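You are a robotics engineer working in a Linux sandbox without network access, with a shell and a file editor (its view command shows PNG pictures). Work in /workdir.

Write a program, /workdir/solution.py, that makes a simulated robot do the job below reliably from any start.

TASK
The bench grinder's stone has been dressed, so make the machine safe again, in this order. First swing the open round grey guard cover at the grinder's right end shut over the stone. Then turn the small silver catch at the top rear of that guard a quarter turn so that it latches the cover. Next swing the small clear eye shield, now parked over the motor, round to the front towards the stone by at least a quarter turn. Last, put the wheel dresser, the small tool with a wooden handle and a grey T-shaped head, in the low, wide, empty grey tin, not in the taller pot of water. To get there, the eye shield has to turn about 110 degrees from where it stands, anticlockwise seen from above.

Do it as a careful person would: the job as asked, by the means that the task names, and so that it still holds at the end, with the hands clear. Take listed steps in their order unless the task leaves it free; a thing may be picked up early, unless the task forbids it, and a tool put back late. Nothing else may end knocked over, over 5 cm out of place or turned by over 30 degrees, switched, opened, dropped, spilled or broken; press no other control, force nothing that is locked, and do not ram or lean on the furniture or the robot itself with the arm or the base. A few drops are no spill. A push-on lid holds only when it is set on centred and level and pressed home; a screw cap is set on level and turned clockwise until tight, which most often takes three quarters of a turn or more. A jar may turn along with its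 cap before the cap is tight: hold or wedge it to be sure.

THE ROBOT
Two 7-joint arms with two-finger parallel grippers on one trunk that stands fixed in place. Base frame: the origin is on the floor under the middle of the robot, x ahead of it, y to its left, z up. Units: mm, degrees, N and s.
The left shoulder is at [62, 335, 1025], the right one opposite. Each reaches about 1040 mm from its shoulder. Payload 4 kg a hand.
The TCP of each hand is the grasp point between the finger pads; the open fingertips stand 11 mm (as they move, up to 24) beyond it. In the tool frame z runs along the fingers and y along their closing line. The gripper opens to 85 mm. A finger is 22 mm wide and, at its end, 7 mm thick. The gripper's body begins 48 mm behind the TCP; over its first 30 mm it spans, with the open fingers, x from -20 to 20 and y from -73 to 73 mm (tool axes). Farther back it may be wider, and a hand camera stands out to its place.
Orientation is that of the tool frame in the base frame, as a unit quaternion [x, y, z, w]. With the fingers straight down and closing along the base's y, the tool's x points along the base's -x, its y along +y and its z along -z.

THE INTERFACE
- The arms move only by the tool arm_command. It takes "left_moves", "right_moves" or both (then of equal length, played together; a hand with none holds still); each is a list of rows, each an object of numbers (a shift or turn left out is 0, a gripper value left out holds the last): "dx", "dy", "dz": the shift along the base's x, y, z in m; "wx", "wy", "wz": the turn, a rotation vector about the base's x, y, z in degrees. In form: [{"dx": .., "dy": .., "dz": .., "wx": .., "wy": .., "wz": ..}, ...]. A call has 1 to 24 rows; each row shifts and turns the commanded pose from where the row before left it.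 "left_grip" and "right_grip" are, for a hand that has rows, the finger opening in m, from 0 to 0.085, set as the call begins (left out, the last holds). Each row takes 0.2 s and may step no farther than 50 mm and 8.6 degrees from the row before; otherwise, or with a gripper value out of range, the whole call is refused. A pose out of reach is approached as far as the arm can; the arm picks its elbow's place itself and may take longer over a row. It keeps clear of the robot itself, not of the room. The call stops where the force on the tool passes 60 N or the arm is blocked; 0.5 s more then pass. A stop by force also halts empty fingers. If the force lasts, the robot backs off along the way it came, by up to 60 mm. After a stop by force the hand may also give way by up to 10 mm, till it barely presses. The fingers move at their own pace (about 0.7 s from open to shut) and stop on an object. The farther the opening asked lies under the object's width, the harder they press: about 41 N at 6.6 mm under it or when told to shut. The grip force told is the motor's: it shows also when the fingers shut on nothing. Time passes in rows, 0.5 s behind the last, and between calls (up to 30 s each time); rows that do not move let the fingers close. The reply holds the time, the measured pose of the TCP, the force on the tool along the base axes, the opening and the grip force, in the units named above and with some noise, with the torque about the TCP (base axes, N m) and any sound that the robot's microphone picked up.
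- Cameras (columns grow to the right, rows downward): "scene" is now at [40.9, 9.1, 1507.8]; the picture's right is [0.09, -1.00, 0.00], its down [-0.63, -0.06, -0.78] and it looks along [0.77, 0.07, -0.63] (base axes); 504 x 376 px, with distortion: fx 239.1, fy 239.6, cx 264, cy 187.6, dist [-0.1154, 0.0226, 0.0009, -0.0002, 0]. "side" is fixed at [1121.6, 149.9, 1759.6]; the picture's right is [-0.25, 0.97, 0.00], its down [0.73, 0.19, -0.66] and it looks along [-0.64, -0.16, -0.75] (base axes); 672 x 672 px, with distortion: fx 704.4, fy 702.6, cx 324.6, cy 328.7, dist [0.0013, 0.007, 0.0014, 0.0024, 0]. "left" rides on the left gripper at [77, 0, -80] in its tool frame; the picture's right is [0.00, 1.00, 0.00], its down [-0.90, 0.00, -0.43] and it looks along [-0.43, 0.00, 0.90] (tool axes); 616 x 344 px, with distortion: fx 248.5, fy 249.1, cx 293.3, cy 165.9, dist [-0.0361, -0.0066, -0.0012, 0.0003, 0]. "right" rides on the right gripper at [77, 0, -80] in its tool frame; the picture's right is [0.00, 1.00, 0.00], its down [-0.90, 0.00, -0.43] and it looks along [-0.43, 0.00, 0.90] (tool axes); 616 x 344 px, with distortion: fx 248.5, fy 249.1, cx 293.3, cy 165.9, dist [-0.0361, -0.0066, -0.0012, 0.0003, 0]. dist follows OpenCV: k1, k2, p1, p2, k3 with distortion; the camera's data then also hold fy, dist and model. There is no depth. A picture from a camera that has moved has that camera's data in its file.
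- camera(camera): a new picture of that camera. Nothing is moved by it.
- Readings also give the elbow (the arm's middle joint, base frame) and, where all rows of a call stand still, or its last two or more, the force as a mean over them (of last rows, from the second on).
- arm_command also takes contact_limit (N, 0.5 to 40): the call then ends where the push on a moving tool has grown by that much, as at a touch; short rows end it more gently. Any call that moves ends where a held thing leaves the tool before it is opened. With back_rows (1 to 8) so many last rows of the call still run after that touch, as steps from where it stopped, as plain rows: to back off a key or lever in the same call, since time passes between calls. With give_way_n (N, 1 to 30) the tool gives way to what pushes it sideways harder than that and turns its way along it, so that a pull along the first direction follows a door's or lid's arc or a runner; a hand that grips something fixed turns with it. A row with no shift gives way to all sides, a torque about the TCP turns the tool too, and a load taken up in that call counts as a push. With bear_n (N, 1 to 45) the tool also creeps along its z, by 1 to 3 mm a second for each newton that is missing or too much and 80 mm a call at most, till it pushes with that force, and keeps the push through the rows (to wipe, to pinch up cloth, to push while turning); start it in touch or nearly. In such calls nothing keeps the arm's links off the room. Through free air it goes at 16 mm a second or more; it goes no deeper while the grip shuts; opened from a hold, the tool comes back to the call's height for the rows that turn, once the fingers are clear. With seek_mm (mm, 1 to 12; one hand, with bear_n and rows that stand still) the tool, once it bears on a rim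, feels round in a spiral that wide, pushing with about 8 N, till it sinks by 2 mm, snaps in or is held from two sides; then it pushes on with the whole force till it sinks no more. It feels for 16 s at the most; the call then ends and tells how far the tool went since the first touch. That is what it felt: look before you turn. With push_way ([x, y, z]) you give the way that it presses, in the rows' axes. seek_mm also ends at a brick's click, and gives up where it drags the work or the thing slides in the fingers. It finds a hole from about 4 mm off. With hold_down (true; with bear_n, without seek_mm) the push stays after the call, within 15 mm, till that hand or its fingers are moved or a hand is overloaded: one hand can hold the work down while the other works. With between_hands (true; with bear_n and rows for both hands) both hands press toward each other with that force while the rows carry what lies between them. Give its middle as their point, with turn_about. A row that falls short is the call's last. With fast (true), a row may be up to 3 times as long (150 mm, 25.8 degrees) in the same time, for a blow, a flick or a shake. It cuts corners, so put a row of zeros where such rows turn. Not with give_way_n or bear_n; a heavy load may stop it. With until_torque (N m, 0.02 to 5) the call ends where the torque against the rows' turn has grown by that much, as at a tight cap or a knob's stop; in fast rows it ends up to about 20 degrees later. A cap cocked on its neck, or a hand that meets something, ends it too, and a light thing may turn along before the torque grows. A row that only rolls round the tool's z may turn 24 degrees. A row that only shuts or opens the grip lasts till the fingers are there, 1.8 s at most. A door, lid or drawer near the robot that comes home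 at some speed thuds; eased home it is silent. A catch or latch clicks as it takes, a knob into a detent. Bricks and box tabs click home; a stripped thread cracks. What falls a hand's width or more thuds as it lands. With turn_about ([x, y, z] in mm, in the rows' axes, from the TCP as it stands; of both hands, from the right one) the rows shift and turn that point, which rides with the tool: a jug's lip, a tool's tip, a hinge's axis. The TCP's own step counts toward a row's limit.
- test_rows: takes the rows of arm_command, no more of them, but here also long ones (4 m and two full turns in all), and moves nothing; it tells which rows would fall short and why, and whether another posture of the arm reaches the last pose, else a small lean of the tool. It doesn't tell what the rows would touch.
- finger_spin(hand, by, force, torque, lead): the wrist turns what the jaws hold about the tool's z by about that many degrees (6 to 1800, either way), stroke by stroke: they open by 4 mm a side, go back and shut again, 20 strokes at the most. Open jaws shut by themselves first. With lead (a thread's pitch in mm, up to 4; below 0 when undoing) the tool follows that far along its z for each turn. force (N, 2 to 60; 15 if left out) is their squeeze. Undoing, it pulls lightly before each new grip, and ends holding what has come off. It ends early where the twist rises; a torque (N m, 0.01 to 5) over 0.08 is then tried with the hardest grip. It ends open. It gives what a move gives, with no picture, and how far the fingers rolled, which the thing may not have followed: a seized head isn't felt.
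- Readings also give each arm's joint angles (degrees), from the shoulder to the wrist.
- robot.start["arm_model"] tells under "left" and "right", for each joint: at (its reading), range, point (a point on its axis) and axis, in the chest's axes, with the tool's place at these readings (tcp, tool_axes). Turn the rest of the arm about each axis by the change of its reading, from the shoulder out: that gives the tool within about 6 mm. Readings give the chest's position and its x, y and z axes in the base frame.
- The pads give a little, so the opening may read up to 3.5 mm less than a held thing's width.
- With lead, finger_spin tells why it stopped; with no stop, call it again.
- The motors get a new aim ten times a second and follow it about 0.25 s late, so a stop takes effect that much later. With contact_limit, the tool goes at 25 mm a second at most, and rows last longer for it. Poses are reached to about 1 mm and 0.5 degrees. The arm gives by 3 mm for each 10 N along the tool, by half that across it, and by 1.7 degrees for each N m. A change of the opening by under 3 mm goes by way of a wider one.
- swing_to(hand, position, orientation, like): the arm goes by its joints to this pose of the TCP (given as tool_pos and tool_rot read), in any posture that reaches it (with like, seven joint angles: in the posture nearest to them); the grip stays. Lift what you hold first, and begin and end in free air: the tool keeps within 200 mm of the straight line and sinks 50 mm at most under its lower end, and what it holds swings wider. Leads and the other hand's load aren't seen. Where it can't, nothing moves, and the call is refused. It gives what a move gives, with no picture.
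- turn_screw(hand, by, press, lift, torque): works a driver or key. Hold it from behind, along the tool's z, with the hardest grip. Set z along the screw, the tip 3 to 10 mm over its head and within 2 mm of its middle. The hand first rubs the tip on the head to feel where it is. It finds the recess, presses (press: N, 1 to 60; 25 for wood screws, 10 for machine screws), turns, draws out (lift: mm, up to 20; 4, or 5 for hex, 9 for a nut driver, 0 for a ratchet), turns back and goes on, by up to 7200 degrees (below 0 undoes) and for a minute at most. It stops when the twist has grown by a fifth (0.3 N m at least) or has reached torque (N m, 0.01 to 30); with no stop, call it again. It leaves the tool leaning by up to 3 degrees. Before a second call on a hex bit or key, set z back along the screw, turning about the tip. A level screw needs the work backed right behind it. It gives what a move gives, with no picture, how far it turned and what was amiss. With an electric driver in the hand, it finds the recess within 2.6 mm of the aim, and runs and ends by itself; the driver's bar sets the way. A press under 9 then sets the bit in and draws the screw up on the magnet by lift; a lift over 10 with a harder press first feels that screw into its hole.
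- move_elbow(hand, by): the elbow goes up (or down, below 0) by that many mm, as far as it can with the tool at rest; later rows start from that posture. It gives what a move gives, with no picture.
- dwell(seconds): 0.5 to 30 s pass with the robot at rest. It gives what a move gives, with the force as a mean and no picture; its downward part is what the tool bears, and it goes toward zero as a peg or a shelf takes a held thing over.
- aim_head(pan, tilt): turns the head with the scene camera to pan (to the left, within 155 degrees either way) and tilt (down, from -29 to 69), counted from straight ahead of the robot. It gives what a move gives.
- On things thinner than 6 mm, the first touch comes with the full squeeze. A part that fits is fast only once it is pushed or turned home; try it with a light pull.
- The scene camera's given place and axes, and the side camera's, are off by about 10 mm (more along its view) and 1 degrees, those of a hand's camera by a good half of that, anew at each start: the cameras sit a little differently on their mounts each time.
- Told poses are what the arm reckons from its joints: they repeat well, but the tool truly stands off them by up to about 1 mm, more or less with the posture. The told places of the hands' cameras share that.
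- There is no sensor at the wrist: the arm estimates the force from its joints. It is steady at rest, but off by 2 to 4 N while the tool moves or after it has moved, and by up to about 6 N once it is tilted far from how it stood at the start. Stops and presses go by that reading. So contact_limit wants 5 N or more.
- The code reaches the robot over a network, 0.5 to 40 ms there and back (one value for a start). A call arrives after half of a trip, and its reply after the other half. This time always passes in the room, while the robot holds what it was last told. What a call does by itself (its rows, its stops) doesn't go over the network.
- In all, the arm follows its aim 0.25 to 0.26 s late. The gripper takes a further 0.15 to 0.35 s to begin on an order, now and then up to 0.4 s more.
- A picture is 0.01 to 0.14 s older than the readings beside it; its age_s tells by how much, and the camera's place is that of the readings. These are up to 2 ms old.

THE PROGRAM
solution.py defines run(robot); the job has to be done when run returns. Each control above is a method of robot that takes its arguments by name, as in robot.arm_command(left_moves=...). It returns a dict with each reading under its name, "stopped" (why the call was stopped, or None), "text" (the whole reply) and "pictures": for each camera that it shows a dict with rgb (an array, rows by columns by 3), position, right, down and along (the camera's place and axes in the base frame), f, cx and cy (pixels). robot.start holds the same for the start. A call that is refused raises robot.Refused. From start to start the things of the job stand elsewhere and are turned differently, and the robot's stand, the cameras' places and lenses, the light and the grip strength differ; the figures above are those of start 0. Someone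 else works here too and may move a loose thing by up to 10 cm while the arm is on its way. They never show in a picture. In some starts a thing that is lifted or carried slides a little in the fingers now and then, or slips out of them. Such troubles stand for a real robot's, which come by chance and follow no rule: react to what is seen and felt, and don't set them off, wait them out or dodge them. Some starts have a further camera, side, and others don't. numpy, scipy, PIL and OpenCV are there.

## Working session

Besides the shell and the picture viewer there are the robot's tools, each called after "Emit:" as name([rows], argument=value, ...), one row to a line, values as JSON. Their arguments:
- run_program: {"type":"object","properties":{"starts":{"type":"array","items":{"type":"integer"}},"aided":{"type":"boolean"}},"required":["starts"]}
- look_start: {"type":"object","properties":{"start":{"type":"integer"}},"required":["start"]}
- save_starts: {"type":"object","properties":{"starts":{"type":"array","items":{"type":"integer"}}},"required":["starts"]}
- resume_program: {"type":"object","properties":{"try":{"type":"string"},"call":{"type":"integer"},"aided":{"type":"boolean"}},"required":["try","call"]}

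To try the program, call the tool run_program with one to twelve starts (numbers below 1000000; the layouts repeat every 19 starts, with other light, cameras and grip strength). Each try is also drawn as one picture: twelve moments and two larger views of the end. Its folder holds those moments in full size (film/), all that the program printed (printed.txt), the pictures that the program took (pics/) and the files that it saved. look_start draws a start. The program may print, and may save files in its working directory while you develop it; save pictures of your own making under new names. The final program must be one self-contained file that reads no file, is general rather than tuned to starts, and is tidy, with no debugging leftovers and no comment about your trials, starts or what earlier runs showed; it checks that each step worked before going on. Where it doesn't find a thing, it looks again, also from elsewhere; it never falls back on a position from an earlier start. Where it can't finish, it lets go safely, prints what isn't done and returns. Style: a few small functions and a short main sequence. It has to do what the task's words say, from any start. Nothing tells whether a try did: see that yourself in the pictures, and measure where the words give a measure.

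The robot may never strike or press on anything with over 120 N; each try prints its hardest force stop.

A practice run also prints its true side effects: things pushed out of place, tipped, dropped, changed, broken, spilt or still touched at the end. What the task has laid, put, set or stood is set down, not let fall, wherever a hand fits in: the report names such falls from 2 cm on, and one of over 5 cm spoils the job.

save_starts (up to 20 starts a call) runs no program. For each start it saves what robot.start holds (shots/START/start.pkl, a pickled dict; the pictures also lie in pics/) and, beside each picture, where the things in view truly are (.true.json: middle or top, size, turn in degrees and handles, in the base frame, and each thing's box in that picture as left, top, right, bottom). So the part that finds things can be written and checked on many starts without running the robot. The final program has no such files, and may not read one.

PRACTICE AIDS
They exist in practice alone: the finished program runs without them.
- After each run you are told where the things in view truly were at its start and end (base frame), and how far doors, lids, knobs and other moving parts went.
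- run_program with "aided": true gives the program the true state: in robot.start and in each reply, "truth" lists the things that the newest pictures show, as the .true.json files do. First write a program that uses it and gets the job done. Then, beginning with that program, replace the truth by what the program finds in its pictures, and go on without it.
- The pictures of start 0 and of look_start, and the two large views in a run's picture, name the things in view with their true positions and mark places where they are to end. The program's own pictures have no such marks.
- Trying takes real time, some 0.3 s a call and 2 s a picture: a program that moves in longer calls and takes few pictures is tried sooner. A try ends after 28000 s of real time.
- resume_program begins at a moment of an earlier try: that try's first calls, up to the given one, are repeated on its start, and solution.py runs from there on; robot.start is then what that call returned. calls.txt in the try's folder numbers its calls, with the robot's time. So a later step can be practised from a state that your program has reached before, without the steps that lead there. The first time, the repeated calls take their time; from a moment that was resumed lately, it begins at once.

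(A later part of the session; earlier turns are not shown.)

Emit:
run_program(starts=[200,201,202,203,204,205,206,207,208,209], aided=false)

```text
start 200: the program ran to its end; ended at 184 s after 102 calls; force stops 0; side effects: none; picture: runs/018_start200/film.png
truly, at the start (base frame, mm): stone cover middle [561.0, 332.0, 975.0], turned to 85.0 degrees (shut 0.0, open 85.0); stone cover catch middle [533.0, 414.0, 1054.0], turned to 90.0 degrees (shut 0.0, open 90.0); eye shield middle [463.0, 514.0, 1087.0], turned to 0.0 degrees (shut 0.0, open 125.0); wheel dresser middle [500.0, 134.0, 869.0], turned -114.0 degrees; drain tin middle [823.0, 304.0, 891.0], turned -90.0 degrees; tool rest middle [379.0, 461.0, 966.0], slid to 0.0 (shut 0.0, open 16.0); grinding wheel middle [469.0, 447.0, 975.0], turned to 0.0 degrees (shut 0.0, open 360.0); tool rest wing nut middle [392.0, 484.0, 942.0], turned to 0.0 degrees (shut 0.0, open 180.0); grinder switch middle [406.0, 572.0, 897.0], turned to -13.0 degrees (shut -13.0, open 13.0); plaited rope middle [621.0, 508.0, 971.0]; plaited rope middle [626.0, 554.0, 982.0]; wire wheel middle [470.0, 694.0, 975.0], turned to 0.0 degrees (shut 0.0, open 360.0); plaited rope middle [650.0, 535.0, 986.0]; wire wheel cover catch middle [524.0, 733.0, 1052.0], turned to 0.0 degrees (shut 0.0, open 90.0); wire wheel cover middle [478.0, 730.0, 978.0], turned to 0.0 degrees (shut 0.0, open 85.0); right bit case catch middle [701.0, 470.0, 983.0], turned to -0.0 degrees (shut 0.0, open 70.0)
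truly, at the end (base frame, mm): stone cover middle [475.0, 417.0, 975.0], turned to -0.0 degrees (shut 0.0, open 85.0); stone cover catch middle [524.0, 414.0, 1052.0], turned to -0.0 degrees (shut 0.0, open 90.0); eye shield middle [426.0, 479.0, 1087.0], turned to 112.1 degrees (shut 0.0, open 125.0); wheel dresser middle [838.0, 312.0, 908.0], turned -150.0 degrees; drain tin middle [824.0, 305.0, 891.0], turned -90.0 degrees; right bit case catch middle [701.0, 470.0, 983.0], turned to -0.0 degrees (shut 0.0, open 70.0); plaited rope middle [732.0, 434.0, 949.0]; quench pot middle [735.0, 170.0, 910.0], turned -90.0 degrees; bit case lid middle [731.0, 513.0, 991.0], turned to -0.0 degrees (shut 0.0, open 110.0); pliers handle middle [725.0, 529.0, 1004.0], turned to 0.0 degrees (shut 0.0, open 30.0); pair of pliers middle [741.0, 535.0, 1006.0], turned -68.0 degrees; sanding sleeve middle [863.0, 464.0, 971.0], turned -70.0 degrees; left bit case catch middle [694.0, 522.0, 983.0], turned to -0.0 degrees (shut 0.0, open 70.0); bit case middle [729.0, 513.0, 973.0], turned -82.0 degrees; plaited rope middle [621.0, 508.0, 971.0]; plaited rope middle [650.0, 535.0, 986.0]
truly, parts that move: stone cover turns from 0 (shut) to 85 (open) degrees: 85 at the start, -0 to 85 on the way, -0 at the end; stone cover catch turns from 0 (shut) to 90 (open) degrees: 90 at the start, -0 to 90 on the way, -0 at the end; eye shield turns from 0 (shut) to 125 (open) degrees: 0 at the start, 0 to 112.1 on the way, 112.1 at the end; tool rest slides from 0 (shut) to 16 (open) mm: 0 at the start, 0 to 0 on the way, 0 at the end; grinding wheel turns from 0 (shut) to 360 (open) degrees: 0 at the start, 0 to 0 on the way, 0 at the end; tool rest wing nut turns from 0 (shut) to 180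 (open) degrees: 0 at the start, 0 to 0 on the way, 0 at the end; grinder switch turns from -13 (shut) to 13 (open) degrees: -13 at the start, -13 to -13 on the way, -13 at the end; wire wheel turns from 0 (shut) to 360 (open) degrees: 0 at the start, 0 to 0 on the way, 0 at the end

start 201: the program ran to its end; ended at 184 s after 106 calls; force stops 0; side effects: none; picture: runs/018_start201/film.png
truly, at the start (base frame, mm): stone cover middle [510.0, -18.0, 975.0], turned to 85.0 degrees (shut 0.0, open 85.0); stone cover catch middle [483.0, 64.0, 1054.0], turned to 90.0 degrees (shut 0.0, open 90.0); eye shield middle [413.0, 164.0, 1087.0], turned to 0.0 degrees (shut 0.0, open 125.0); wheel dresser middle [528.0, -287.0, 869.0], turned 6.0 degrees; drain tin middle [773.0, -46.0, 891.0], turned -90.0 degrees; tool rest middle [329.0, 111.0, 966.0], slid to 0.0 (shut 0.0, open 16.0); grinding wheel middle [419.0, 97.0, 975.0], turned to 0.0 degrees (shut 0.0, open 360.0); tool rest wing nut middle [342.0, 134.0, 942.0], turned to 0.0 degrees (shut 0.0, open 180.0); wire wheel cover catch middle [474.0, 383.0, 1052.0], turned to 0.0 degrees (shut 0.0, open 90.0); wire wheel middle [419.0, 344.0, 975.0], turned to 0.0 degrees (shut 0.0, open 360.0); grinder switch middle [356.0, 222.0, 897.0], turned to -13.0 degrees (shut -13.0, open 13.0); wire wheel cover middle [428.0, 380.0, 978.0], turned to 0.0 degrees (shut 0.0, open 85.0); plaited rope middle [576.0, 204.0, 982.0]; plaited rope middle [571.0, 158.0, 971.0]; plaited rope middle [600.0, 185.0, 986.0]; left bit case catch middle [644.0, 172.0, 983.0], turned to -0.0 degrees (shut 0.0, open 70.0)
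truly, at the end (base frame, mm): stone cover middle [425.0, 67.0, 975.0], turned to -0.0 degrees (shut 0.0, open 85.0); stone cover catch middle [474.0, 64.0, 1052.0], turned to -0.0 degrees (shut 0.0, open 90.0); eye shield middle [375.0, 130.0, 1087.0], turned to 110.2 degrees (shut 0.0, open 125.0); wheel dresser middle [788.0, -35.0, 908.0], turned -150.0 degrees; drain tin middle [774.0, -45.0, 891.0], turned -90.0 degrees; quench pot middle [685.0, -180.0, 910.0], turned -90.0 degrees; wire wheel cover catch middle [474.0, 383.0, 1052.0], turned to 0.0 degrees (shut 0.0, open 90.0); plaited rope middle [682.0, 84.0, 949.0]; right bit case catch middle [651.0, 120.0, 983.0], turned to -0.0 degrees (shut 0.0, open 70.0); jack ram middle [916.0, -160.0, 951.0], slid to -0.0 (shut 0.0, open 70.0); jack pump lever middle [878.0, -141.0, 919.0], turned to -0.0 degrees (shut -8.0, open 40.0); sanding sleeve middle [813.0, 114.0, 971.0], turned -70.0 degrees; wire wheel cover middle [428.0, 380.0, 978.0], turned to 0.0 degrees (shut 0.0, open 85.0); lawn feed carton middle [938.0, 7.0, 982.0], turned -102.0 degrees; bolt middle [375.0, 590.0, 866.0], turned -80.0 degrees; bit case lid middle [681.0, 163.0, 991.0], turned to -0.0 degrees (shut 0.0, open 110.0)
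truly, parts that move: stone cover turns from 0 (shut) to 85 (open) degrees: 85 at the start, -0 to 85 on the way, -0 at the end; stone cover catch turns from 0 (shut) to 90 (open) degrees: 90 at the start, -0 to 90 on the way, -0 at the end; eye shield turns from 0 (shut) to 125 (open) degrees: 0 at the start, 0 to 110.2 on the way, 110.2 at the end; tool rest slides from 0 (shut) to 16 (open) mm: 0 at the start, 0 to 0 on the way, 0 at the end; grinding wheel turns from 0 (shut) to 360 (open) degrees: 0 at the start, 0 to 0 on the way, 0 at the end; tool rest wing nut turns from 0 (shut) to 180 (open) degrees: 0 at the start, 0 to 0 on the way, 0 at the end; wire wheel cover catch turns from 0 (shut) to 90 (open) degrees: 0 at the start, 0 to 0 on the way, 0 at the end; wire wheel turns from 0 (shut) to 360 (open) degrees: 0 at the start, 0 to 0 on the way, 0 at the end

start 202: the program ran to its end; ended at 162 s after 99 calls; force stops 0; side effects: none; picture: runs/018_start202/film.png
truly, at the start (base frame, mm): stone cover middle [610.0, -18.0, 975.0], turned to 85.0 degrees (shut 0.0, open 85.0); stone cover catch middle [583.0, 64.0, 1054.0], turned to 90.0 degrees (shut 0.0, open 90.0); eye shield middle [513.0, 164.0, 1087.0], turned to 0.0 degrees (shut 0.0, open 125.0); wheel dresser middle [609.0, -241.0, 869.0], turned -125.0 degrees; drain tin middle [867.0, -28.0, 891.0], turned 172.0 degrees; tool rest middle [429.0, 111.0, 966.0], slid to 0.0 (shut 0.0, open 16.0); tool rest wing nut middle [442.0, 134.0, 942.0], turned to 0.0 degrees (shut 0.0, open 180.0); grinding wheel middle [519.0, 97.0, 975.0], turned to 0.0 degrees (shut 0.0, open 360.0); wire wheel middle [519.0, 344.0, 975.0], turned to 0.0 degrees (shut 0.0, open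 360.0); grinder switch middle [456.0, 222.0, 897.0], turned to -13.0 degrees (shut -13.0, open 13.0); wire wheel cover catch middle [574.0, 383.0, 1052.0], turned to 0.0 degrees (shut 0.0, open 90.0); wire wheel cover middle [528.0, 380.0, 978.0], turned to 0.0 degrees (shut 0.0, open 85.0); plaited rope middle [676.0, 204.0, 982.0]; plaited rope middle [671.0, 158.0, 971.0]; plaited rope middle [700.0, 185.0, 986.0]
truly, at the end (base frame, mm): stone cover middle [525.0, 67.0, 975.0], turned to -0.0 degrees (shut 0.0, open 85.0); stone cover catch middle [574.0, 64.0, 1052.0], turned to -0.0 degrees (shut 0.0, open 90.0); eye shield middle [475.0, 130.0, 1087.0], turned to 110.5 degrees (shut 0.0, open 125.0); wheel dresser middle [881.0, -18.0, 908.0], turned -150.0 degrees; drain tin middle [868.0, -27.0, 891.0], turned 172.0 degrees; right bit case catch middle [751.0, 120.0, 983.0], turned to -0.0 degrees (shut 0.0, open 70.0); plaited rope middle [782.0, 84.0, 949.0]; quench pot middle [785.0, -180.0, 910.0], turned -90.0 degrees; bit case lid middle [781.0, 163.0, 991.0], turned to -0.0 degrees (shut 0.0, open 110.0); sanding sleeve middle [913.0, 114.0, 971.0], turned -70.0 degrees; pair of pliers middle [791.0, 185.0, 1006.0], turned -68.0 degrees; pliers handle middle [775.0, 179.0, 1004.0], turned to 0.0 degrees (shut 0.0, open 30.0); jack pump lever middle [978.0, -141.0, 919.0], turned to -0.0 degrees (shut -8.0, open 40.0); jack ram middle [1016.0, -160.0, 951.0], slid to -0.0 (shut 0.0, open 70.0); lawn feed carton middle [1038.0, 7.0, 982.0], turned -102.0 degrees; bit case middle [779.0, 163.0, 973.0], turned -82.0 degrees
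truly, parts that move: stone cover turns from 0 (shut) to 85 (open) degrees: 85 at the start, -0 to 85 on the way, -0 at the end; stone cover catch turns from 0 (shut) to 90 (open) degrees: 90 at the start, -0 to 90 on the way, -0 at the end; eye shield turns from 0 (shut) to 125 (open) degrees: 0 at the start, 0 to 110.5 on the way, 110.5 at the end; tool rest slides from 0 (shut) to 16 (open) mm: 0 at the start, 0 to 0 on the way, 0 at the end; tool rest wing nut turns from 0 (shut) to 180 (open) degrees: 0 at the start, 0 to 0 on the way, 0 at the end; grinding wheel turns from 0 (shut) to 360 (open) degrees: 0 at the start, 0 to 0 on the way, 0 at the end; wire wheel turns from 0 (shut) to 360 (open) degrees: 0 at the start, 0 to 0 on the way, 0 at the end; grinder switch turns from -13 (shut) to 13 (open) degrees: -13 at the start, -13 to -13 on the way, -13 at the end

start 203: the program ran to its end; ended at 183 s after 102 calls; force stops 0; side effects: none; picture: runs/018_start203/film.png
truly, at the start (base frame, mm): stone cover middle [660.0, 132.0, 975.0], turned to 85.0 degrees (shut 0.0, open 85.0); stone cover catch middle [633.0, 214.0, 1054.0], turned to 90.0 degrees (shut 0.0, open 90.0); eye shield middle [563.0, 314.0, 1087.0], turned to 0.0 degrees (shut 0.0, open 125.0); wheel dresser middle [631.0, -325.0, 869.0], turned 45.0 degrees; drain tin middle [903.0, 121.0, 891.0], turned 101.0 degrees; tool rest middle [479.0, 261.0, 966.0], slid to 0.0 (shut 0.0, open 16.0); tool rest wing nut middle [492.0, 284.0, 942.0], turned to 0.0 degrees (shut 0.0, open 180.0); grinding wheel middle [569.0, 247.0, 975.0], turned to 0.0 degrees (shut 0.0, open 360.0); grinder switch middle [506.0, 372.0, 897.0], turned to -13.0 degrees (shut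 -13.0, open 13.0); wire wheel middle [570.0, 494.0, 975.0], turned to 0.0 degrees (shut 0.0, open 360.0)
truly, at the end (base frame, mm): stone cover middle [575.0, 217.0, 975.0], turned to -0.0 degrees (shut 0.0, open 85.0); stone cover catch middle [624.0, 214.0, 1052.0], turned to -0.0 degrees (shut 0.0, open 90.0); eye shield middle [525.0, 279.0, 1087.0], turned to 110.9 degrees (shut 0.0, open 125.0); wheel dresser middle [916.0, 126.0, 907.0], turned -153.0 degrees; drain tin middle [903.0, 121.0, 891.0], turned 101.0 degrees; quench pot middle [835.0, -30.0, 910.0], turned -90.0 degrees; right bit case catch middle [801.0, 270.0, 983.0], turned to -0.0 degrees (shut 0.0, open 70.0); plaited rope middle [832.0, 234.0, 949.0]; wire wheel cover catch middle [624.0, 533.0, 1052.0], turned to 0.0 degrees (shut 0.0, open 90.0); wire wheel cover middle [578.0, 530.0, 978.0], turned to 0.0 degrees (shut 0.0, open 85.0); bit case lid middle [831.0, 313.0, 991.0], turned to -0.0 degrees (shut 0.0, open 110.0); wire wheel middle [570.0, 494.0, 975.0], turned to 0.0 degrees (shut 0.0, open 360.0); pliers handle middle [825.0, 329.0, 1004.0], turned to 0.0 degrees (shut 0.0, open 30.0); jack pump lever middle [1028.0, 9.0, 919.0], turned to -0.0 degrees (shut -8.0, open 40.0); pair of pliers middle [841.0, 335.0, 1006.0], turned -68.0 degrees; jack ram middle [1066.0, -10.0, 951.0], slid to -0.0 (shut 0.0, open 70.0)
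truly, parts that move: stone cover turns from 0 (shut) to 85 (open) degrees: 85 at the start, -0 to 85 on the way, -0 at the end; stone cover catch turns from 0 (shut) to 90 (open) degrees: 90 at the start, -0 to 90 on the way, -0 at the end; eye shield turns from 0 (shut) to 125 (open) degrees: 0 at the start, 0 to 110.9 on the way, 110.9 at the end; tool rest slides from 0 (shut) to 16 (open) mm: 0 at the start, 0 to 0 on the way, 0 at the end; tool rest wing nut turns from 0 (shut) to 180 (open) degrees: 0 at the start, 0 to 0 on the way, 0 at the end; grinding wheel turns from 0 (shut) to 360 (open) degrees: 0 at the start, 0 to 0 on the way, 0 at the end; grinder switch turns from -13 (shut) to 13 (open) degrees: -13 at the start, -13 to -13 on the way, -13 at the end; wire wheel turns from 0 (shut) to 360 (open) degrees: 0 at the start, 0 to 0 on the way, 0 at the end

start 204: the program ran to its end; ended at 172 s after 101 calls; force stops 0; side effects: none; picture: runs/018_start204/film.png
truly, at the start (base frame, mm): stone cover middle [660.0, 32.0, 975.0], turned to 85.0 degrees (shut 0.0, open 85.0); stone cover catch middle [633.0, 114.0, 1054.0], turned to 90.0 degrees (shut 0.0, open 90.0); eye shield middle [563.0, 214.0, 1087.0], turned to 0.0 degrees (shut 0.0, open 125.0); wheel dresser middle [690.0, -177.0, 869.0], turned -116.0 degrees; drain tin middle [923.0, 4.0, 891.0], turned -90.0 degrees; tool rest middle [479.0, 161.0, 966.0], slid to 0.0 (shut 0.0, open 16.0); tool rest wing nut middle [492.0, 184.0, 942.0], turned to 0.0 degrees (shut 0.0, open 180.0); grinding wheel middle [569.0, 147.0, 975.0], turned to 0.0 degrees (shut 0.0, open 360.0); grinder switch middle [506.0, 272.0, 897.0], turned to -13.0 degrees (shut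 -13.0, open 13.0); wire wheel middle [569.0, 394.0, 975.0], turned to 0.0 degrees (shut 0.0, open 360.0); wire wheel cover catch middle [624.0, 433.0, 1052.0], turned to 0.0 degrees (shut 0.0, open 90.0); wire wheel cover middle [578.0, 430.0, 978.0], turned to 0.0 degrees (shut 0.0, open 85.0)
truly, at the end (base frame, mm): stone cover middle [575.0, 117.0, 975.0], turned to -0.0 degrees (shut 0.0, open 85.0); stone cover catch middle [624.0, 114.0, 1052.0], turned to -0.0 degrees (shut 0.0, open 90.0); eye shield middle [525.0, 179.0, 1087.0], turned to 110.7 degrees (shut 0.0, open 125.0); wheel dresser middle [937.0, 11.0, 908.0], turned -150.0 degrees; drain tin middle [923.0, 5.0, 891.0], turned -90.0 degrees; quench pot middle [835.0, -130.0, 910.0], turned -90.0 degrees; plaited rope middle [832.0, 134.0, 949.0]; right bit case catch middle [801.0, 170.0, 983.0], turned to -0.0 degrees (shut 0.0, open 70.0); jack pump lever middle [1028.0, -91.0, 919.0], turned to -0.0 degrees (shut -8.0, open 40.0); jack ram middle [1066.0, -110.0, 951.0], slid to -0.0 (shut 0.0, open 70.0); bit case lid middle [831.0, 213.0, 991.0], turned to -0.0 degrees (shut 0.0, open 110.0); pliers handle middle [825.0, 229.0, 1004.0], turned to 0.0 degrees (shut 0.0, open 30.0); pair of pliers middle [841.0, 235.0, 1006.0], turned -68.0 degrees; sanding sleeve middle [963.0, 164.0, 971.0], turned -70.0 degrees; left bit case catch middle [794.0, 222.0, 983.0], turned to -0.0 degrees (shut 0.0, open 70.0); bit case middle [829.0, 213.0, 973.0], turned -82.0 degrees
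truly, parts that move: stone cover turns from 0 (shut) to 85 (open) degrees: 85 at the start, -0 to 85 on the way, -0 at the end; stone cover catch turns from 0 (shut) to 90 (open) degrees: 90 at the start, -0 to 90 on the way, -0 at the end; eye shield turns from 0 (shut) to 125 (open) degrees: 0 at the start, 0 to 110.7 on the way, 110.7 at the end; tool rest slides from 0 (shut) to 16 (open) mm: 0 at the start, 0 to 0 on the way, 0 at the end; tool rest wing nut turns from 0 (shut) to 180 (open) degrees: 0 at the start, 0 to 0 on the way, 0 at the end; grinding wheel turns from 0 (shut) to 360 (open) degrees: 0 at the start, 0 to 0 on the way, 0 at the end; grinder switch turns from -13 (shut) to 13 (open) degrees: -13 at the start, -13 to -13 on the way, -13 at the end; wire wheel turns from 0 (shut) to 360 (open) degrees: 0 at the start, 0 to 0 on the way, 0 at the end

start 205: the program ran to its end; ended at 190 s after 124 calls; force stops 0; side effects: none; picture: runs/018_start205/film.png
truly, at the start (base frame, mm): stone cover middle [560.0, -17.0, 975.0], turned to 85.0 degrees (shut 0.0, open 85.0); stone cover catch middle [533.0, 64.0, 1054.0], turned to 90.0 degrees (shut 0.0, open 90.0); eye shield middle [463.0, 164.0, 1087.0], turned to 0.0 degrees (shut 0.0, open 125.0); wheel dresser middle [559.0, -356.0, 869.0], turned -173.0 degrees; drain tin middle [788.0, -40.0, 891.0], turned 104.0 degrees; tool rest middle [379.0, 111.0, 966.0], slid to 0.0 (shut 0.0, open 16.0); grinding wheel middle [469.0, 97.0, 975.0], turned to 0.0 degrees (shut 0.0, open 360.0); wire wheel middle [469.0, 344.0, 975.0], turned to 0.0 degrees (shut 0.0, open 360.0); wire wheel cover catch middle [524.0, 383.0, 1052.0], turned to 0.0 degrees (shut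 0.0, open 90.0); grinder switch middle [406.0, 222.0, 897.0], turned to -13.0 degrees (shut -13.0, open 13.0); wire wheel cover middle [478.0, 380.0, 978.0], turned to 0.0 degrees (shut 0.0, open 85.0); plaited rope middle [626.0, 204.0, 982.0]; plaited rope middle [621.0, 158.0, 971.0]; plaited rope middle [650.0, 185.0, 986.0]; left bit case catch middle [693.0, 172.0, 983.0], turned to -0.0 degrees (shut 0.0, open 70.0); upturned wooden box middle [659.0, 179.0, 910.0], turned -90.0 degrees
truly, at the end (base frame, mm): stone cover middle [475.0, 67.0, 975.0], turned to -0.0 degrees (shut 0.0, open 85.0); stone cover catch middle [524.0, 64.0, 1052.0], turned to -0.0 degrees (shut 0.0, open 90.0); eye shield middle [425.0, 130.0, 1087.0], turned to 110.1 degrees (shut 0.0, open 125.0); wheel dresser middle [804.0, -31.0, 908.0], turned -150.0 degrees; drain tin middle [788.0, -40.0, 891.0], turned 104.0 degrees; quench pot middle [735.0, -180.0, 910.0], turned -90.0 degrees; right bit case catch middle [701.0, 120.0, 983.0], turned to -0.0 degrees (shut 0.0, open 70.0); plaited rope middle [732.0, 84.0, 949.0]; bit case lid middle [731.0, 163.0, 991.0], turned to -0.0 degrees (shut 0.0, open 110.0); wire wheel cover catch middle [524.0, 383.0, 1052.0], turned to 0.0 degrees (shut 0.0, open 90.0); pliers handle middle [725.0, 179.0, 1004.0], turned to 0.0 degrees (shut 0.0, open 30.0); pair of pliers middle [741.0, 185.0, 1006.0], turned -68.0 degrees; sanding sleeve middle [863.0, 114.0, 971.0], turned -70.0 degrees; jack pump lever middle [928.0, -141.0, 919.0], turned to -0.0 degrees (shut -8.0, open 40.0); left bit case catch middle [693.0, 172.0, 983.0], turned to -0.0 degrees (shut 0.0, open 70.0); bolt middle [425.0, 590.0, 866.0], turned -80.0 degrees
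truly, parts that move: stone cover turns from 0 (shut) to 85 (open) degrees: 85 at the start, -0 to 85 on the way, -0 at the end; stone cover catch turns from 0 (shut) to 90 (open) degrees: 90 at the start, -0 to 90 on the way, -0 at the end; eye shield turns from 0 (shut) to 125 (open) degrees: 0 at the start, 0 to 110.1 on the way, 110.1 at the end; tool rest slides from 0 (shut) to 16 (open) mm: 0 at the start, 0 to 0 on the way, 0 at the end; grinding wheel turns from 0 (shut) to 360 (open) degrees: 0 at the start, 0 to 0 on the way, 0 at the end; wire wheel turns from 0 (shut) to 360 (open) degrees: 0 at the start, 0 to 0 on the way, 0 at the end; wire wheel cover catch turns from 0 (shut) to 90 (open) degrees: 0 at the start, 0 to 0 on the way, 0 at the end; grinder switch turns from -13 (shut) to 13 (open) degrees: -13 at the start, -13 to -13 on the way, -13 at the end
Trying again: the dresser is not where it was seen.

start 206: the program ran to its end; ended at 320 s after 193 calls; force stops 0; side effects: none; picture: runs/018_start206/film.png
truly, at the start (base frame, mm): stone cover middle [561.0, -302.0, 975.0], turned to 85.0 degrees (shut 0.0, open 85.0); stone cover catch middle [599.0, -225.0, 1054.0], turned to 90.0 degrees (shut 0.0, open 90.0); eye shield middle [620.0, -105.0, 1087.0], turned to 0.0 degrees (shut 0.0, open 125.0); wheel dresser middle [405.0, -367.0, 869.0], turned -32.0 degrees; drain tin middle [726.0, -508.0, 891.0], turned -135.0 degrees; tool rest middle [523.0, -84.0, 966.0], slid to 0.0 (shut 0.0, open 16.0); tool rest wing nut middle [549.0, -76.0, 942.0], turned to 0.0 degrees (shut 0.0, open 180.0); grinding wheel middle [577.0, -157.0, 975.0], turned to 0.0 degrees (shut 0.0, open 360.0); grinder switch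 middle [621.0, -23.0, 897.0], turned to -13.0 degrees (shut -13.0, open 13.0); wire wheel middle [752.0, 18.0, 975.0], turned to 0.0 degrees (shut 0.0, open 360.0); wire wheel cover catch middle [818.0, 7.0, 1052.0], turned to 0.0 degrees (shut 0.0, open 90.0); wire wheel cover middle [783.0, 37.0, 978.0], turned to 0.0 degrees (shut 0.0, open 85.0); plaited rope middle [728.0, -221.0, 971.0]; plaited rope middle [764.0, -192.0, 982.0]; plaited rope middle [767.0, -222.0, 986.0]
truly, at the end (base frame, mm): stone cover middle [560.0, -182.0, 975.0], turned to -0.0 degrees (shut 0.0, open 85.0); stone cover catch middle [593.0, -218.0, 1052.0], turned to -0.0 degrees (shut 0.0, open 90.0); eye shield middle [569.0, -104.0, 1087.0], turned to 112.4 degrees (shut 0.0, open 125.0); wheel dresser middle [740.0, -512.0, 907.0], turned 165.0 degrees; drain tin middle [727.0, -508.0, 891.0], turned -135.0 degrees; quench pot middle [569.0, -541.0, 910.0], turned -135.0 degrees; jack ram middle [747.0, -690.0, 951.0], slid to -0.0 (shut 0.0, open 70.0); plaited rope middle [754.0, -352.0, 949.0]; jack pump lever middle [733.0, -650.0, 919.0], turned to -0.0 degrees (shut -8.0, open 40.0); right bit case catch middle [757.0, -304.0, 983.0], turned to -0.0 degrees (shut 0.0, open 70.0); lawn feed carton middle [880.0, -588.0, 982.0], turned -147.0 degrees; sanding sleeve middle [868.0, -423.0, 971.0], turned -115.0 degrees; bit case lid middle [809.0, -295.0, 991.0], turned to -0.0 degrees (shut 0.0, open 110.0); pair of pliers middle [832.0, -287.0, 1006.0], turned -113.0 degrees; pliers handle middle [816.0, -280.0, 1004.0], turned to 0.0 degrees (shut 0.0, open 30.0); jack release valve middle [704.0, -641.0, 869.0], turned to 0.0 degrees (shut 0.0, open 180.0)
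truly, parts that move: stone cover turns from 0 (shut) to 85 (open) degrees: 85 at the start, -0 to 85 on the way, -0 at the end; stone cover catch turns from 0 (shut) to 90 (open) degrees: 90 at the start, -0 to 90 on the way, -0 at the end; eye shield turns from 0 (shut) to 125 (open) degrees: 0 at the start, 0 to 112.4 on the way, 112.4 at the end; tool rest slides from 0 (shut) to 16 (open) mm: 0 at the start, 0 to 0 on the way, 0 at the end; tool rest wing nut turns from 0 (shut) to 180 (open) degrees: 0 at the start, 0 to 0 on the way, 0 at the end; grinding wheel turns from 0 (shut) to 360 (open) degrees: 0 at the start, 0 to 0 on the way, 0 at the end; grinder switch turns from -13 (shut) to 13 (open) degrees: -13 at the start, -13 to -13 on the way, -13 at the end; wire wheel turns from 0 (shut) to 360 (open) degrees: 0 at the start, 0 to 0 on the way, 0 at the end
Trying again: the dresser is not where it was seen.
Trying again: the dresser has slipped out of the fingers.
Trying again: the dresser has slipped out of the fingers.

start 207: the program ran to its end; ended at 249 s after 165 calls; force stops 0; side effects: none; picture: runs/018_start207/film.png
truly, at the start (base frame, mm): stone cover middle [610.0, 82.0, 975.0], turned to 85.0 degrees (shut 0.0, open 85.0); stone cover catch middle [583.0, 164.0, 1054.0], turned to 90.0 degrees (shut 0.0, open 90.0); eye shield middle [513.0, 264.0, 1087.0], turned to 0.0 degrees (shut 0.0, open 125.0); wheel dresser middle [567.0, -398.0, 869.0], turned 136.0 degrees; drain tin middle [844.0, 65.0, 891.0], turned -20.0 degrees; tool rest middle [429.0, 211.0, 966.0], slid to 0.0 (shut 0.0, open 16.0); tool rest wing nut middle [442.0, 234.0, 942.0], turned to 0.0 degrees (shut 0.0, open 180.0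); grinding wheel middle [519.0, 197.0, 975.0], turned to 0.0 degrees (shut 0.0, open 360.0); grinder switch middle [456.0, 322.0, 897.0], turned to -13.0 degrees (shut -13.0, open 13.0); wire wheel middle [519.0, 444.0, 975.0], turned to 0.0 degrees (shut 0.0, open 360.0); wire wheel cover catch middle [574.0, 483.0, 1052.0], turned to 0.0 degrees (shut 0.0, open 90.0); wire wheel cover middle [528.0, 480.0, 978.0], turned to 0.0 degrees (shut 0.0, open 85.0)
truly, at the end (base frame, mm): stone cover middle [525.0, 167.0, 975.0], turned to -0.0 degrees (shut 0.0, open 85.0); stone cover catch middle [574.0, 164.0, 1052.0], turned to -0.0 degrees (shut 0.0, open 90.0); eye shield middle [476.0, 228.0, 1087.0], turned to 112.5 degrees (shut 0.0, open 125.0); wheel dresser middle [859.0, 75.0, 908.0], turned -150.0 degrees; drain tin middle [844.0, 65.0, 891.0], turned -20.0 degrees; quench pot middle [785.0, -80.0, 910.0], turned -90.0 degrees; wire wheel cover catch middle [574.0, 483.0, 1052.0], turned to 0.0 degrees (shut 0.0, open 90.0); right bit case catch middle [751.0, 220.0, 983.0], turned to -0.0 degrees (shut 0.0, open 70.0); plaited rope middle [782.0, 184.0, 949.0]; wire wheel cover middle [528.0, 480.0, 978.0], turned to 0.0 degrees (shut 0.0, open 85.0); wire wheel middle [519.0, 444.0, 975.0], turned to 0.0 degrees (shut 0.0, open 360.0); bit case lid middle [781.0, 263.0, 991.0], turned to -0.0 degrees (shut 0.0, open 110.0); pliers handle middle [775.0, 279.0, 1004.0], turned to 0.0 degrees (shut 0.0, open 30.0); pair of pliers middle [791.0, 285.0, 1006.0], turned -68.0 degrees; left bit case catch middle [744.0, 272.0, 983.0], turned to -0.0 degrees (shut 0.0, open 70.0); jack pump lever middle [978.0, -41.0, 919.0], turned to -0.0 degrees (shut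 -8.0, open 40.0)
truly, parts that move: stone cover turns from 0 (shut) to 85 (open) degrees: 85 at the start, -0 to 85 on the way, -0 at the end; stone cover catch turns from 0 (shut) to 90 (open) degrees: 90 at the start, -0 to 90 on the way, -0 at the end; eye shield turns from 0 (shut) to 125 (open) degrees: 0 at the start, 0 to 112.5 on the way, 112.5 at the end; tool rest slides from 0 (shut) to 16 (open) mm: 0 at the start, 0 to 0 on the way, 0 at the end; tool rest wing nut turns from 0 (shut) to 180 (open) degrees: 0 at the start, 0 to 0 on the way, 0 at the end; grinding wheel turns from 0 (shut) to 360 (open) degrees: 0 at the start, 0 to 0 on the way, 0 at the end; grinder switch turns from -13 (shut) to 13 (open) degrees: -13 at the start, -13 to -13 on the way, -13 at the end; wire wheel turns from 0 (shut) to 360 (open) degrees: 0 at the start, 0 to 0 on the way, 0 at the end
Trying again: the dresser has slipped out of the fingers.
Trying again: the dresser has not come up with the fingers.

start 208: the program ran to its end; ended at 173 s after 101 calls; force stops 0; side effects: none; picture: runs/018_start208/film.png
truly, at the start (base frame, mm): stone cover middle [660.0, 32.0, 975.0], turned to 85.0 degrees (shut 0.0, open 85.0); stone cover catch middle [633.0, 114.0, 1054.0], turned to 90.0 degrees (shut 0.0, open 90.0); eye shield middle [563.0, 214.0, 1087.0], turned to 0.0 degrees (shut 0.0, open 125.0); wheel dresser middle [631.0, -453.0, 869.0], turned -126.0 degrees; drain tin middle [923.0, 4.0, 891.0], turned -90.0 degrees; tool rest middle [479.0, 161.0, 966.0], slid to 0.0 (shut 0.0, open 16.0); grinding wheel middle [569.0, 147.0, 975.0], turned to 0.0 degrees (shut 0.0, open 360.0); grinder switch middle [506.0, 272.0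, 897.0], turned to -13.0 degrees (shut -13.0, open 13.0); wire wheel middle [569.0, 394.0, 975.0], turned to 0.0 degrees (shut 0.0, open 360.0); wire wheel cover catch middle [624.0, 433.0, 1052.0], turned to 0.0 degrees (shut 0.0, open 90.0); wire wheel cover middle [578.0, 430.0, 978.0], turned to 0.0 degrees (shut 0.0, open 85.0)
truly, at the end (base frame, mm): stone cover middle [575.0, 117.0, 975.0], turned to -0.0 degrees (shut 0.0, open 85.0); stone cover catch middle [624.0, 114.0, 1052.0], turned to -0.0 degrees (shut 0.0, open 90.0); eye shield middle [525.0, 180.0, 1087.0], turned to 109.2 degrees (shut 0.0, open 125.0); wheel dresser middle [937.0, 14.0, 908.0], turned -151.0 degrees; drain tin middle [923.0, 5.0, 891.0], turned -90.0 degrees; quench pot middle [835.0, -130.0, 910.0], turned -90.0 degrees; right bit case catch middle [801.0, 170.0, 983.0], turned to -0.0 degrees (shut 0.0, open 70.0); plaited rope middle [832.0, 134.0, 949.0]; jack pump lever middle [1028.0, -91.0, 919.0], turned to -0.0 degrees (shut -8.0, open 40.0); bit case lid middle [831.0, 213.0, 991.0], turned to -0.0 degrees (shut 0.0, open 110.0); jack ram middle [1066.0, -110.0, 951.0], slid to -0.0 (shut 0.0, open 70.0); pliers handle middle [825.0, 229.0, 1004.0], turned to 0.0 degrees (shut 0.0, open 30.0); pair of pliers middle [841.0, 235.0, 1006.0], turned -68.0 degrees; sanding sleeve middle [963.0, 164.0, 971.0], turned -70.0 degrees; left bit case catch middle [794.0, 222.0, 983.0], turned to -0.0 degrees (shut 0.0, open 70.0); bit case middle [829.0, 213.0, 973.0], turned -82.0 degrees
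truly, parts that move: stone cover turns from 0 (shut) to 85 (open) degrees: 85 at the start, -0 to 85 on the way, -0 at the end; stone cover catch turns from 0 (shut) to 90 (open) degrees: 90 at the start, -0 to 90 on the way, -0 at the end; eye shield turns from 0 (shut) to 125 (open) degrees: 0 at the start, 0 to 109.2 on the way, 109.2 at the end; tool rest slides from 0 (shut) to 16 (open) mm: 0 at the start, 0 to 0 on the way, 0 at the end; grinding wheel turns from 0 (shut) to 360 (open) degrees: 0 at the start, 0 to 0 on the way, 0 at the end; grinder switch turns from -13 (shut) to 13 (open) degrees: -13 at the start, -13 to -13 on the way, -13 at the end; wire wheel turns from 0 (shut) to 360 (open) degrees: 0 at the start, 0 to 0 on the way, 0 at the end; wire wheel cover catch turns from 0 (shut) to 90 (open) degrees: 0 at the start, 0 to 0 on the way, 0 at the end

start 209: the program ran to its end; ended at 162 s after 100 calls; force stops 0; side effects: none; picture: runs/018_start209/film.png
truly, at the start (base frame, mm): stone cover middle [560.0, -68.0, 975.0], turned to 85.0 degrees (shut 0.0, open 85.0); stone cover catch middle [533.0, 14.0, 1054.0], turned to 90.0 degrees (shut 0.0, open 90.0); eye shield middle [463.0, 114.0, 1087.0], turned to 0.0 degrees (shut 0.0, open 125.0); wheel dresser middle [486.0, -275.0, 869.0], turned 60.0 degrees; drain tin middle [823.0, -96.0, 891.0], turned -90.0 degrees; tool rest middle [379.0, 61.0, 966.0], slid to 0.0 (shut 0.0, open 16.0); tool rest wing nut middle [392.0, 84.0, 942.0], turned to 0.0 degrees (shut 0.0, open 180.0); wire wheel cover catch middle [524.0, 333.0, 1052.0], turned to 0.0 degrees (shut 0.0, open 90.0); wire wheel middle [469.0, 294.0, 975.0], turned to 0.0 degrees (shut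 0.0, open 360.0); grinding wheel middle [469.0, 47.0, 975.0], turned to 0.0 degrees (shut 0.0, open 360.0); wire wheel cover middle [478.0, 330.0, 978.0], turned to 0.0 degrees (shut 0.0, open 85.0); grinder switch middle [406.0, 172.0, 897.0], turned to -13.0 degrees (shut -13.0, open 13.0); plaited rope middle [626.0, 154.0, 982.0]; plaited rope middle [621.0, 108.0, 971.0]; plaited rope middle [650.0, 135.0, 986.0]; plaited rope middle [560.0, 303.0, 883.0]
truly, at the end (base frame, mm): stone cover middle [475.0, 17.0, 975.0], turned to -0.0 degrees (shut 0.0, open 85.0); stone cover catch middle [524.0, 14.0, 1052.0], turned to -0.0 degrees (shut 0.0, open 90.0); eye shield middle [425.0, 80.0, 1087.0], turned to 110.4 degrees (shut 0.0, open 125.0); wheel dresser middle [835.0, -88.0, 907.0], turned -150.0 degrees; drain tin middle [823.0, -95.0, 891.0], turned -91.0 degrees; quench pot middle [735.0, -230.0, 910.0], turned -90.0 degrees; plaited rope middle [732.0, 34.0, 949.0]; right bit case catch middle [701.0, 70.0, 983.0], turned to -0.0 degrees (shut 0.0, open 70.0); jack ram middle [966.0, -210.0, 951.0], slid to -0.0 (shut 0.0, open 70.0); jack pump lever middle [928.0, -191.0, 919.0], turned to -0.0 degrees (shut -8.0, open 40.0); bit case lid middle [731.0, 113.0, 991.0], turned to -0.0 degrees (shut 0.0, open 110.0); sanding sleeve middle [863.0, 64.0, 971.0], turned -70.0 degrees; lawn feed carton middle [988.0, -43.0, 982.0], turned -102.0 degrees; pair of pliers middle [741.0, 135.0, 1006.0], turned -68.0 degrees; pliers handle middle [725.0, 129.0, 1004.0], turned to 0.0 degrees (shut 0.0, open 30.0); bit case middle [729.0, 113.0, 973.0], turned -82.0 degrees
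truly, parts that move: stone cover turns from 0 (shut) to 85 (open) degrees: 85 at the start, -0 to 85 on the way, -0 at the end; stone cover catch turns from 0 (shut) to 90 (open) degrees: 90 at the start, -0 to 90 on the way, -0 at the end; eye shield turns from 0 (shut) to 125 (open) degrees: 0 at the start, 0 to 110.4 on the way, 110.4 at the end; tool rest slides from 0 (shut) to 16 (open) mm: 0 at the start, 0 to 0 on the way, 0 at the end; tool rest wing nut turns from 0 (shut) to 180 (open) degrees: 0 at the start, 0 to 0 on the way, 0 at the end; wire wheel cover catch turns from 0 (shut) to 90 (open) degrees: 0 at the start, 0 to 0 on the way, 0 at the end; wire wheel turns from 0 (shut) to 360 (open) degrees: 0 at the start, 0 to 0 on the way, 0 at the end; grinding wheel turns from 0 (shut) to 360 (open) degrees: 0 at the start, 0 to 0 on the way, 0 at the end
```

View /workdir/runs/018_start206/film.png

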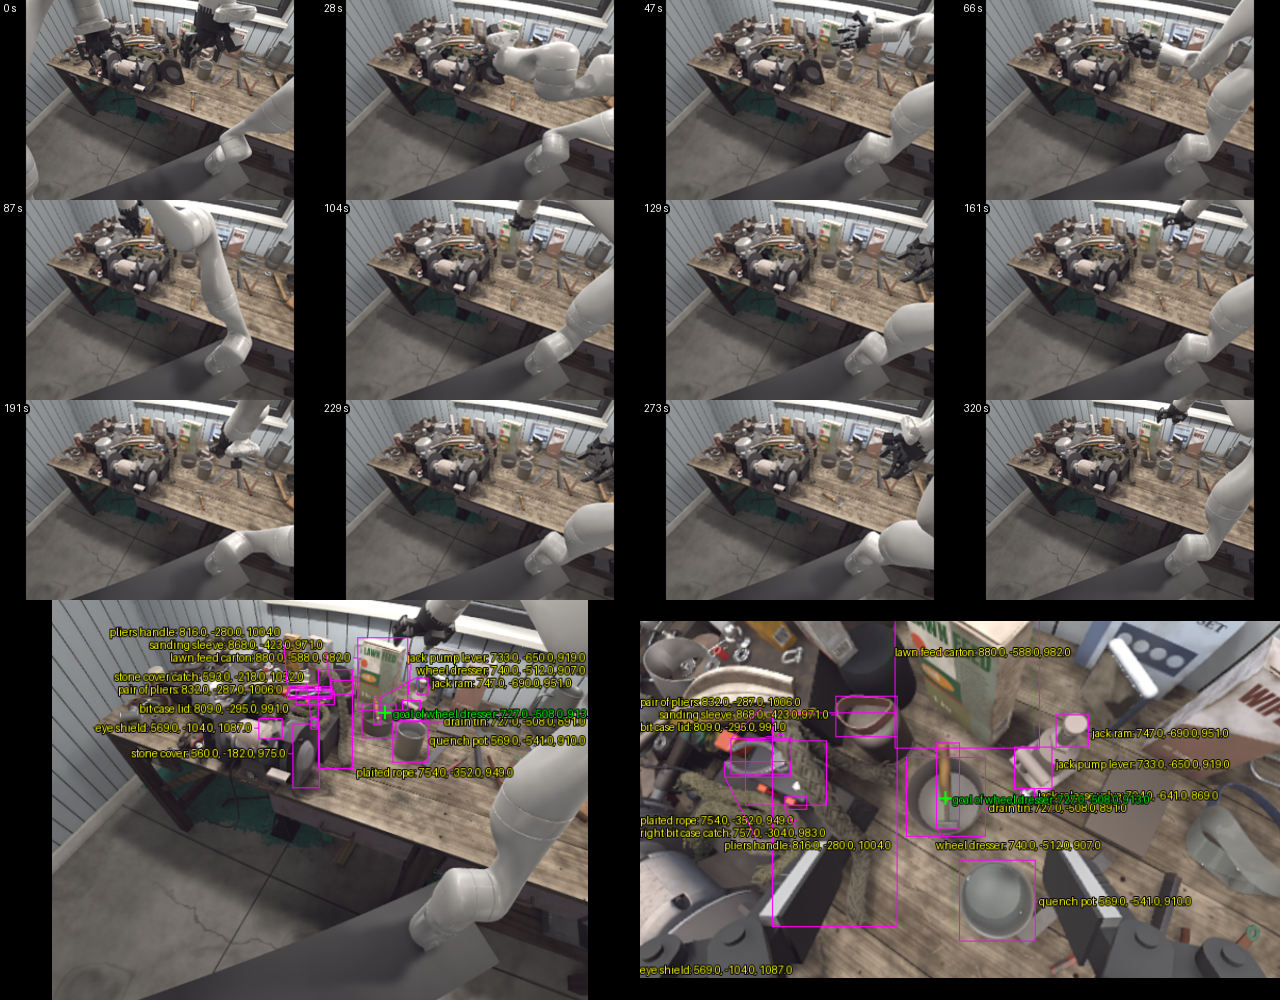

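```bash
cd /workdir; for s in 205 206 207; do echo == $s; cat runs/018_start$s/printed.txt | cut -c1-400; done; ls runs/018_start206; grep -n -iE "thud|left the tool|stopped|sound" runs/018_start206/calls.txt runs/018_start207/calls.txt | cut -c1-300 | head -20; md5sum solution.py
```

```text
== 205
Trying again: the dresser is not where it was seen.
== 206
Trying again: the dresser is not where it was seen.
Trying again: the dresser has slipped out of the fingers.
Trying again: the dresser has slipped out of the fingers.
== 207
Trying again: the dresser has slipped out of the fingers.
Trying again: the dresser has not come up with the fingers.
calls.txt
film
film.png
pics
printed.txt
solution.py
10076ec41cede828ca3a1be0d4362f23  solution.py
```

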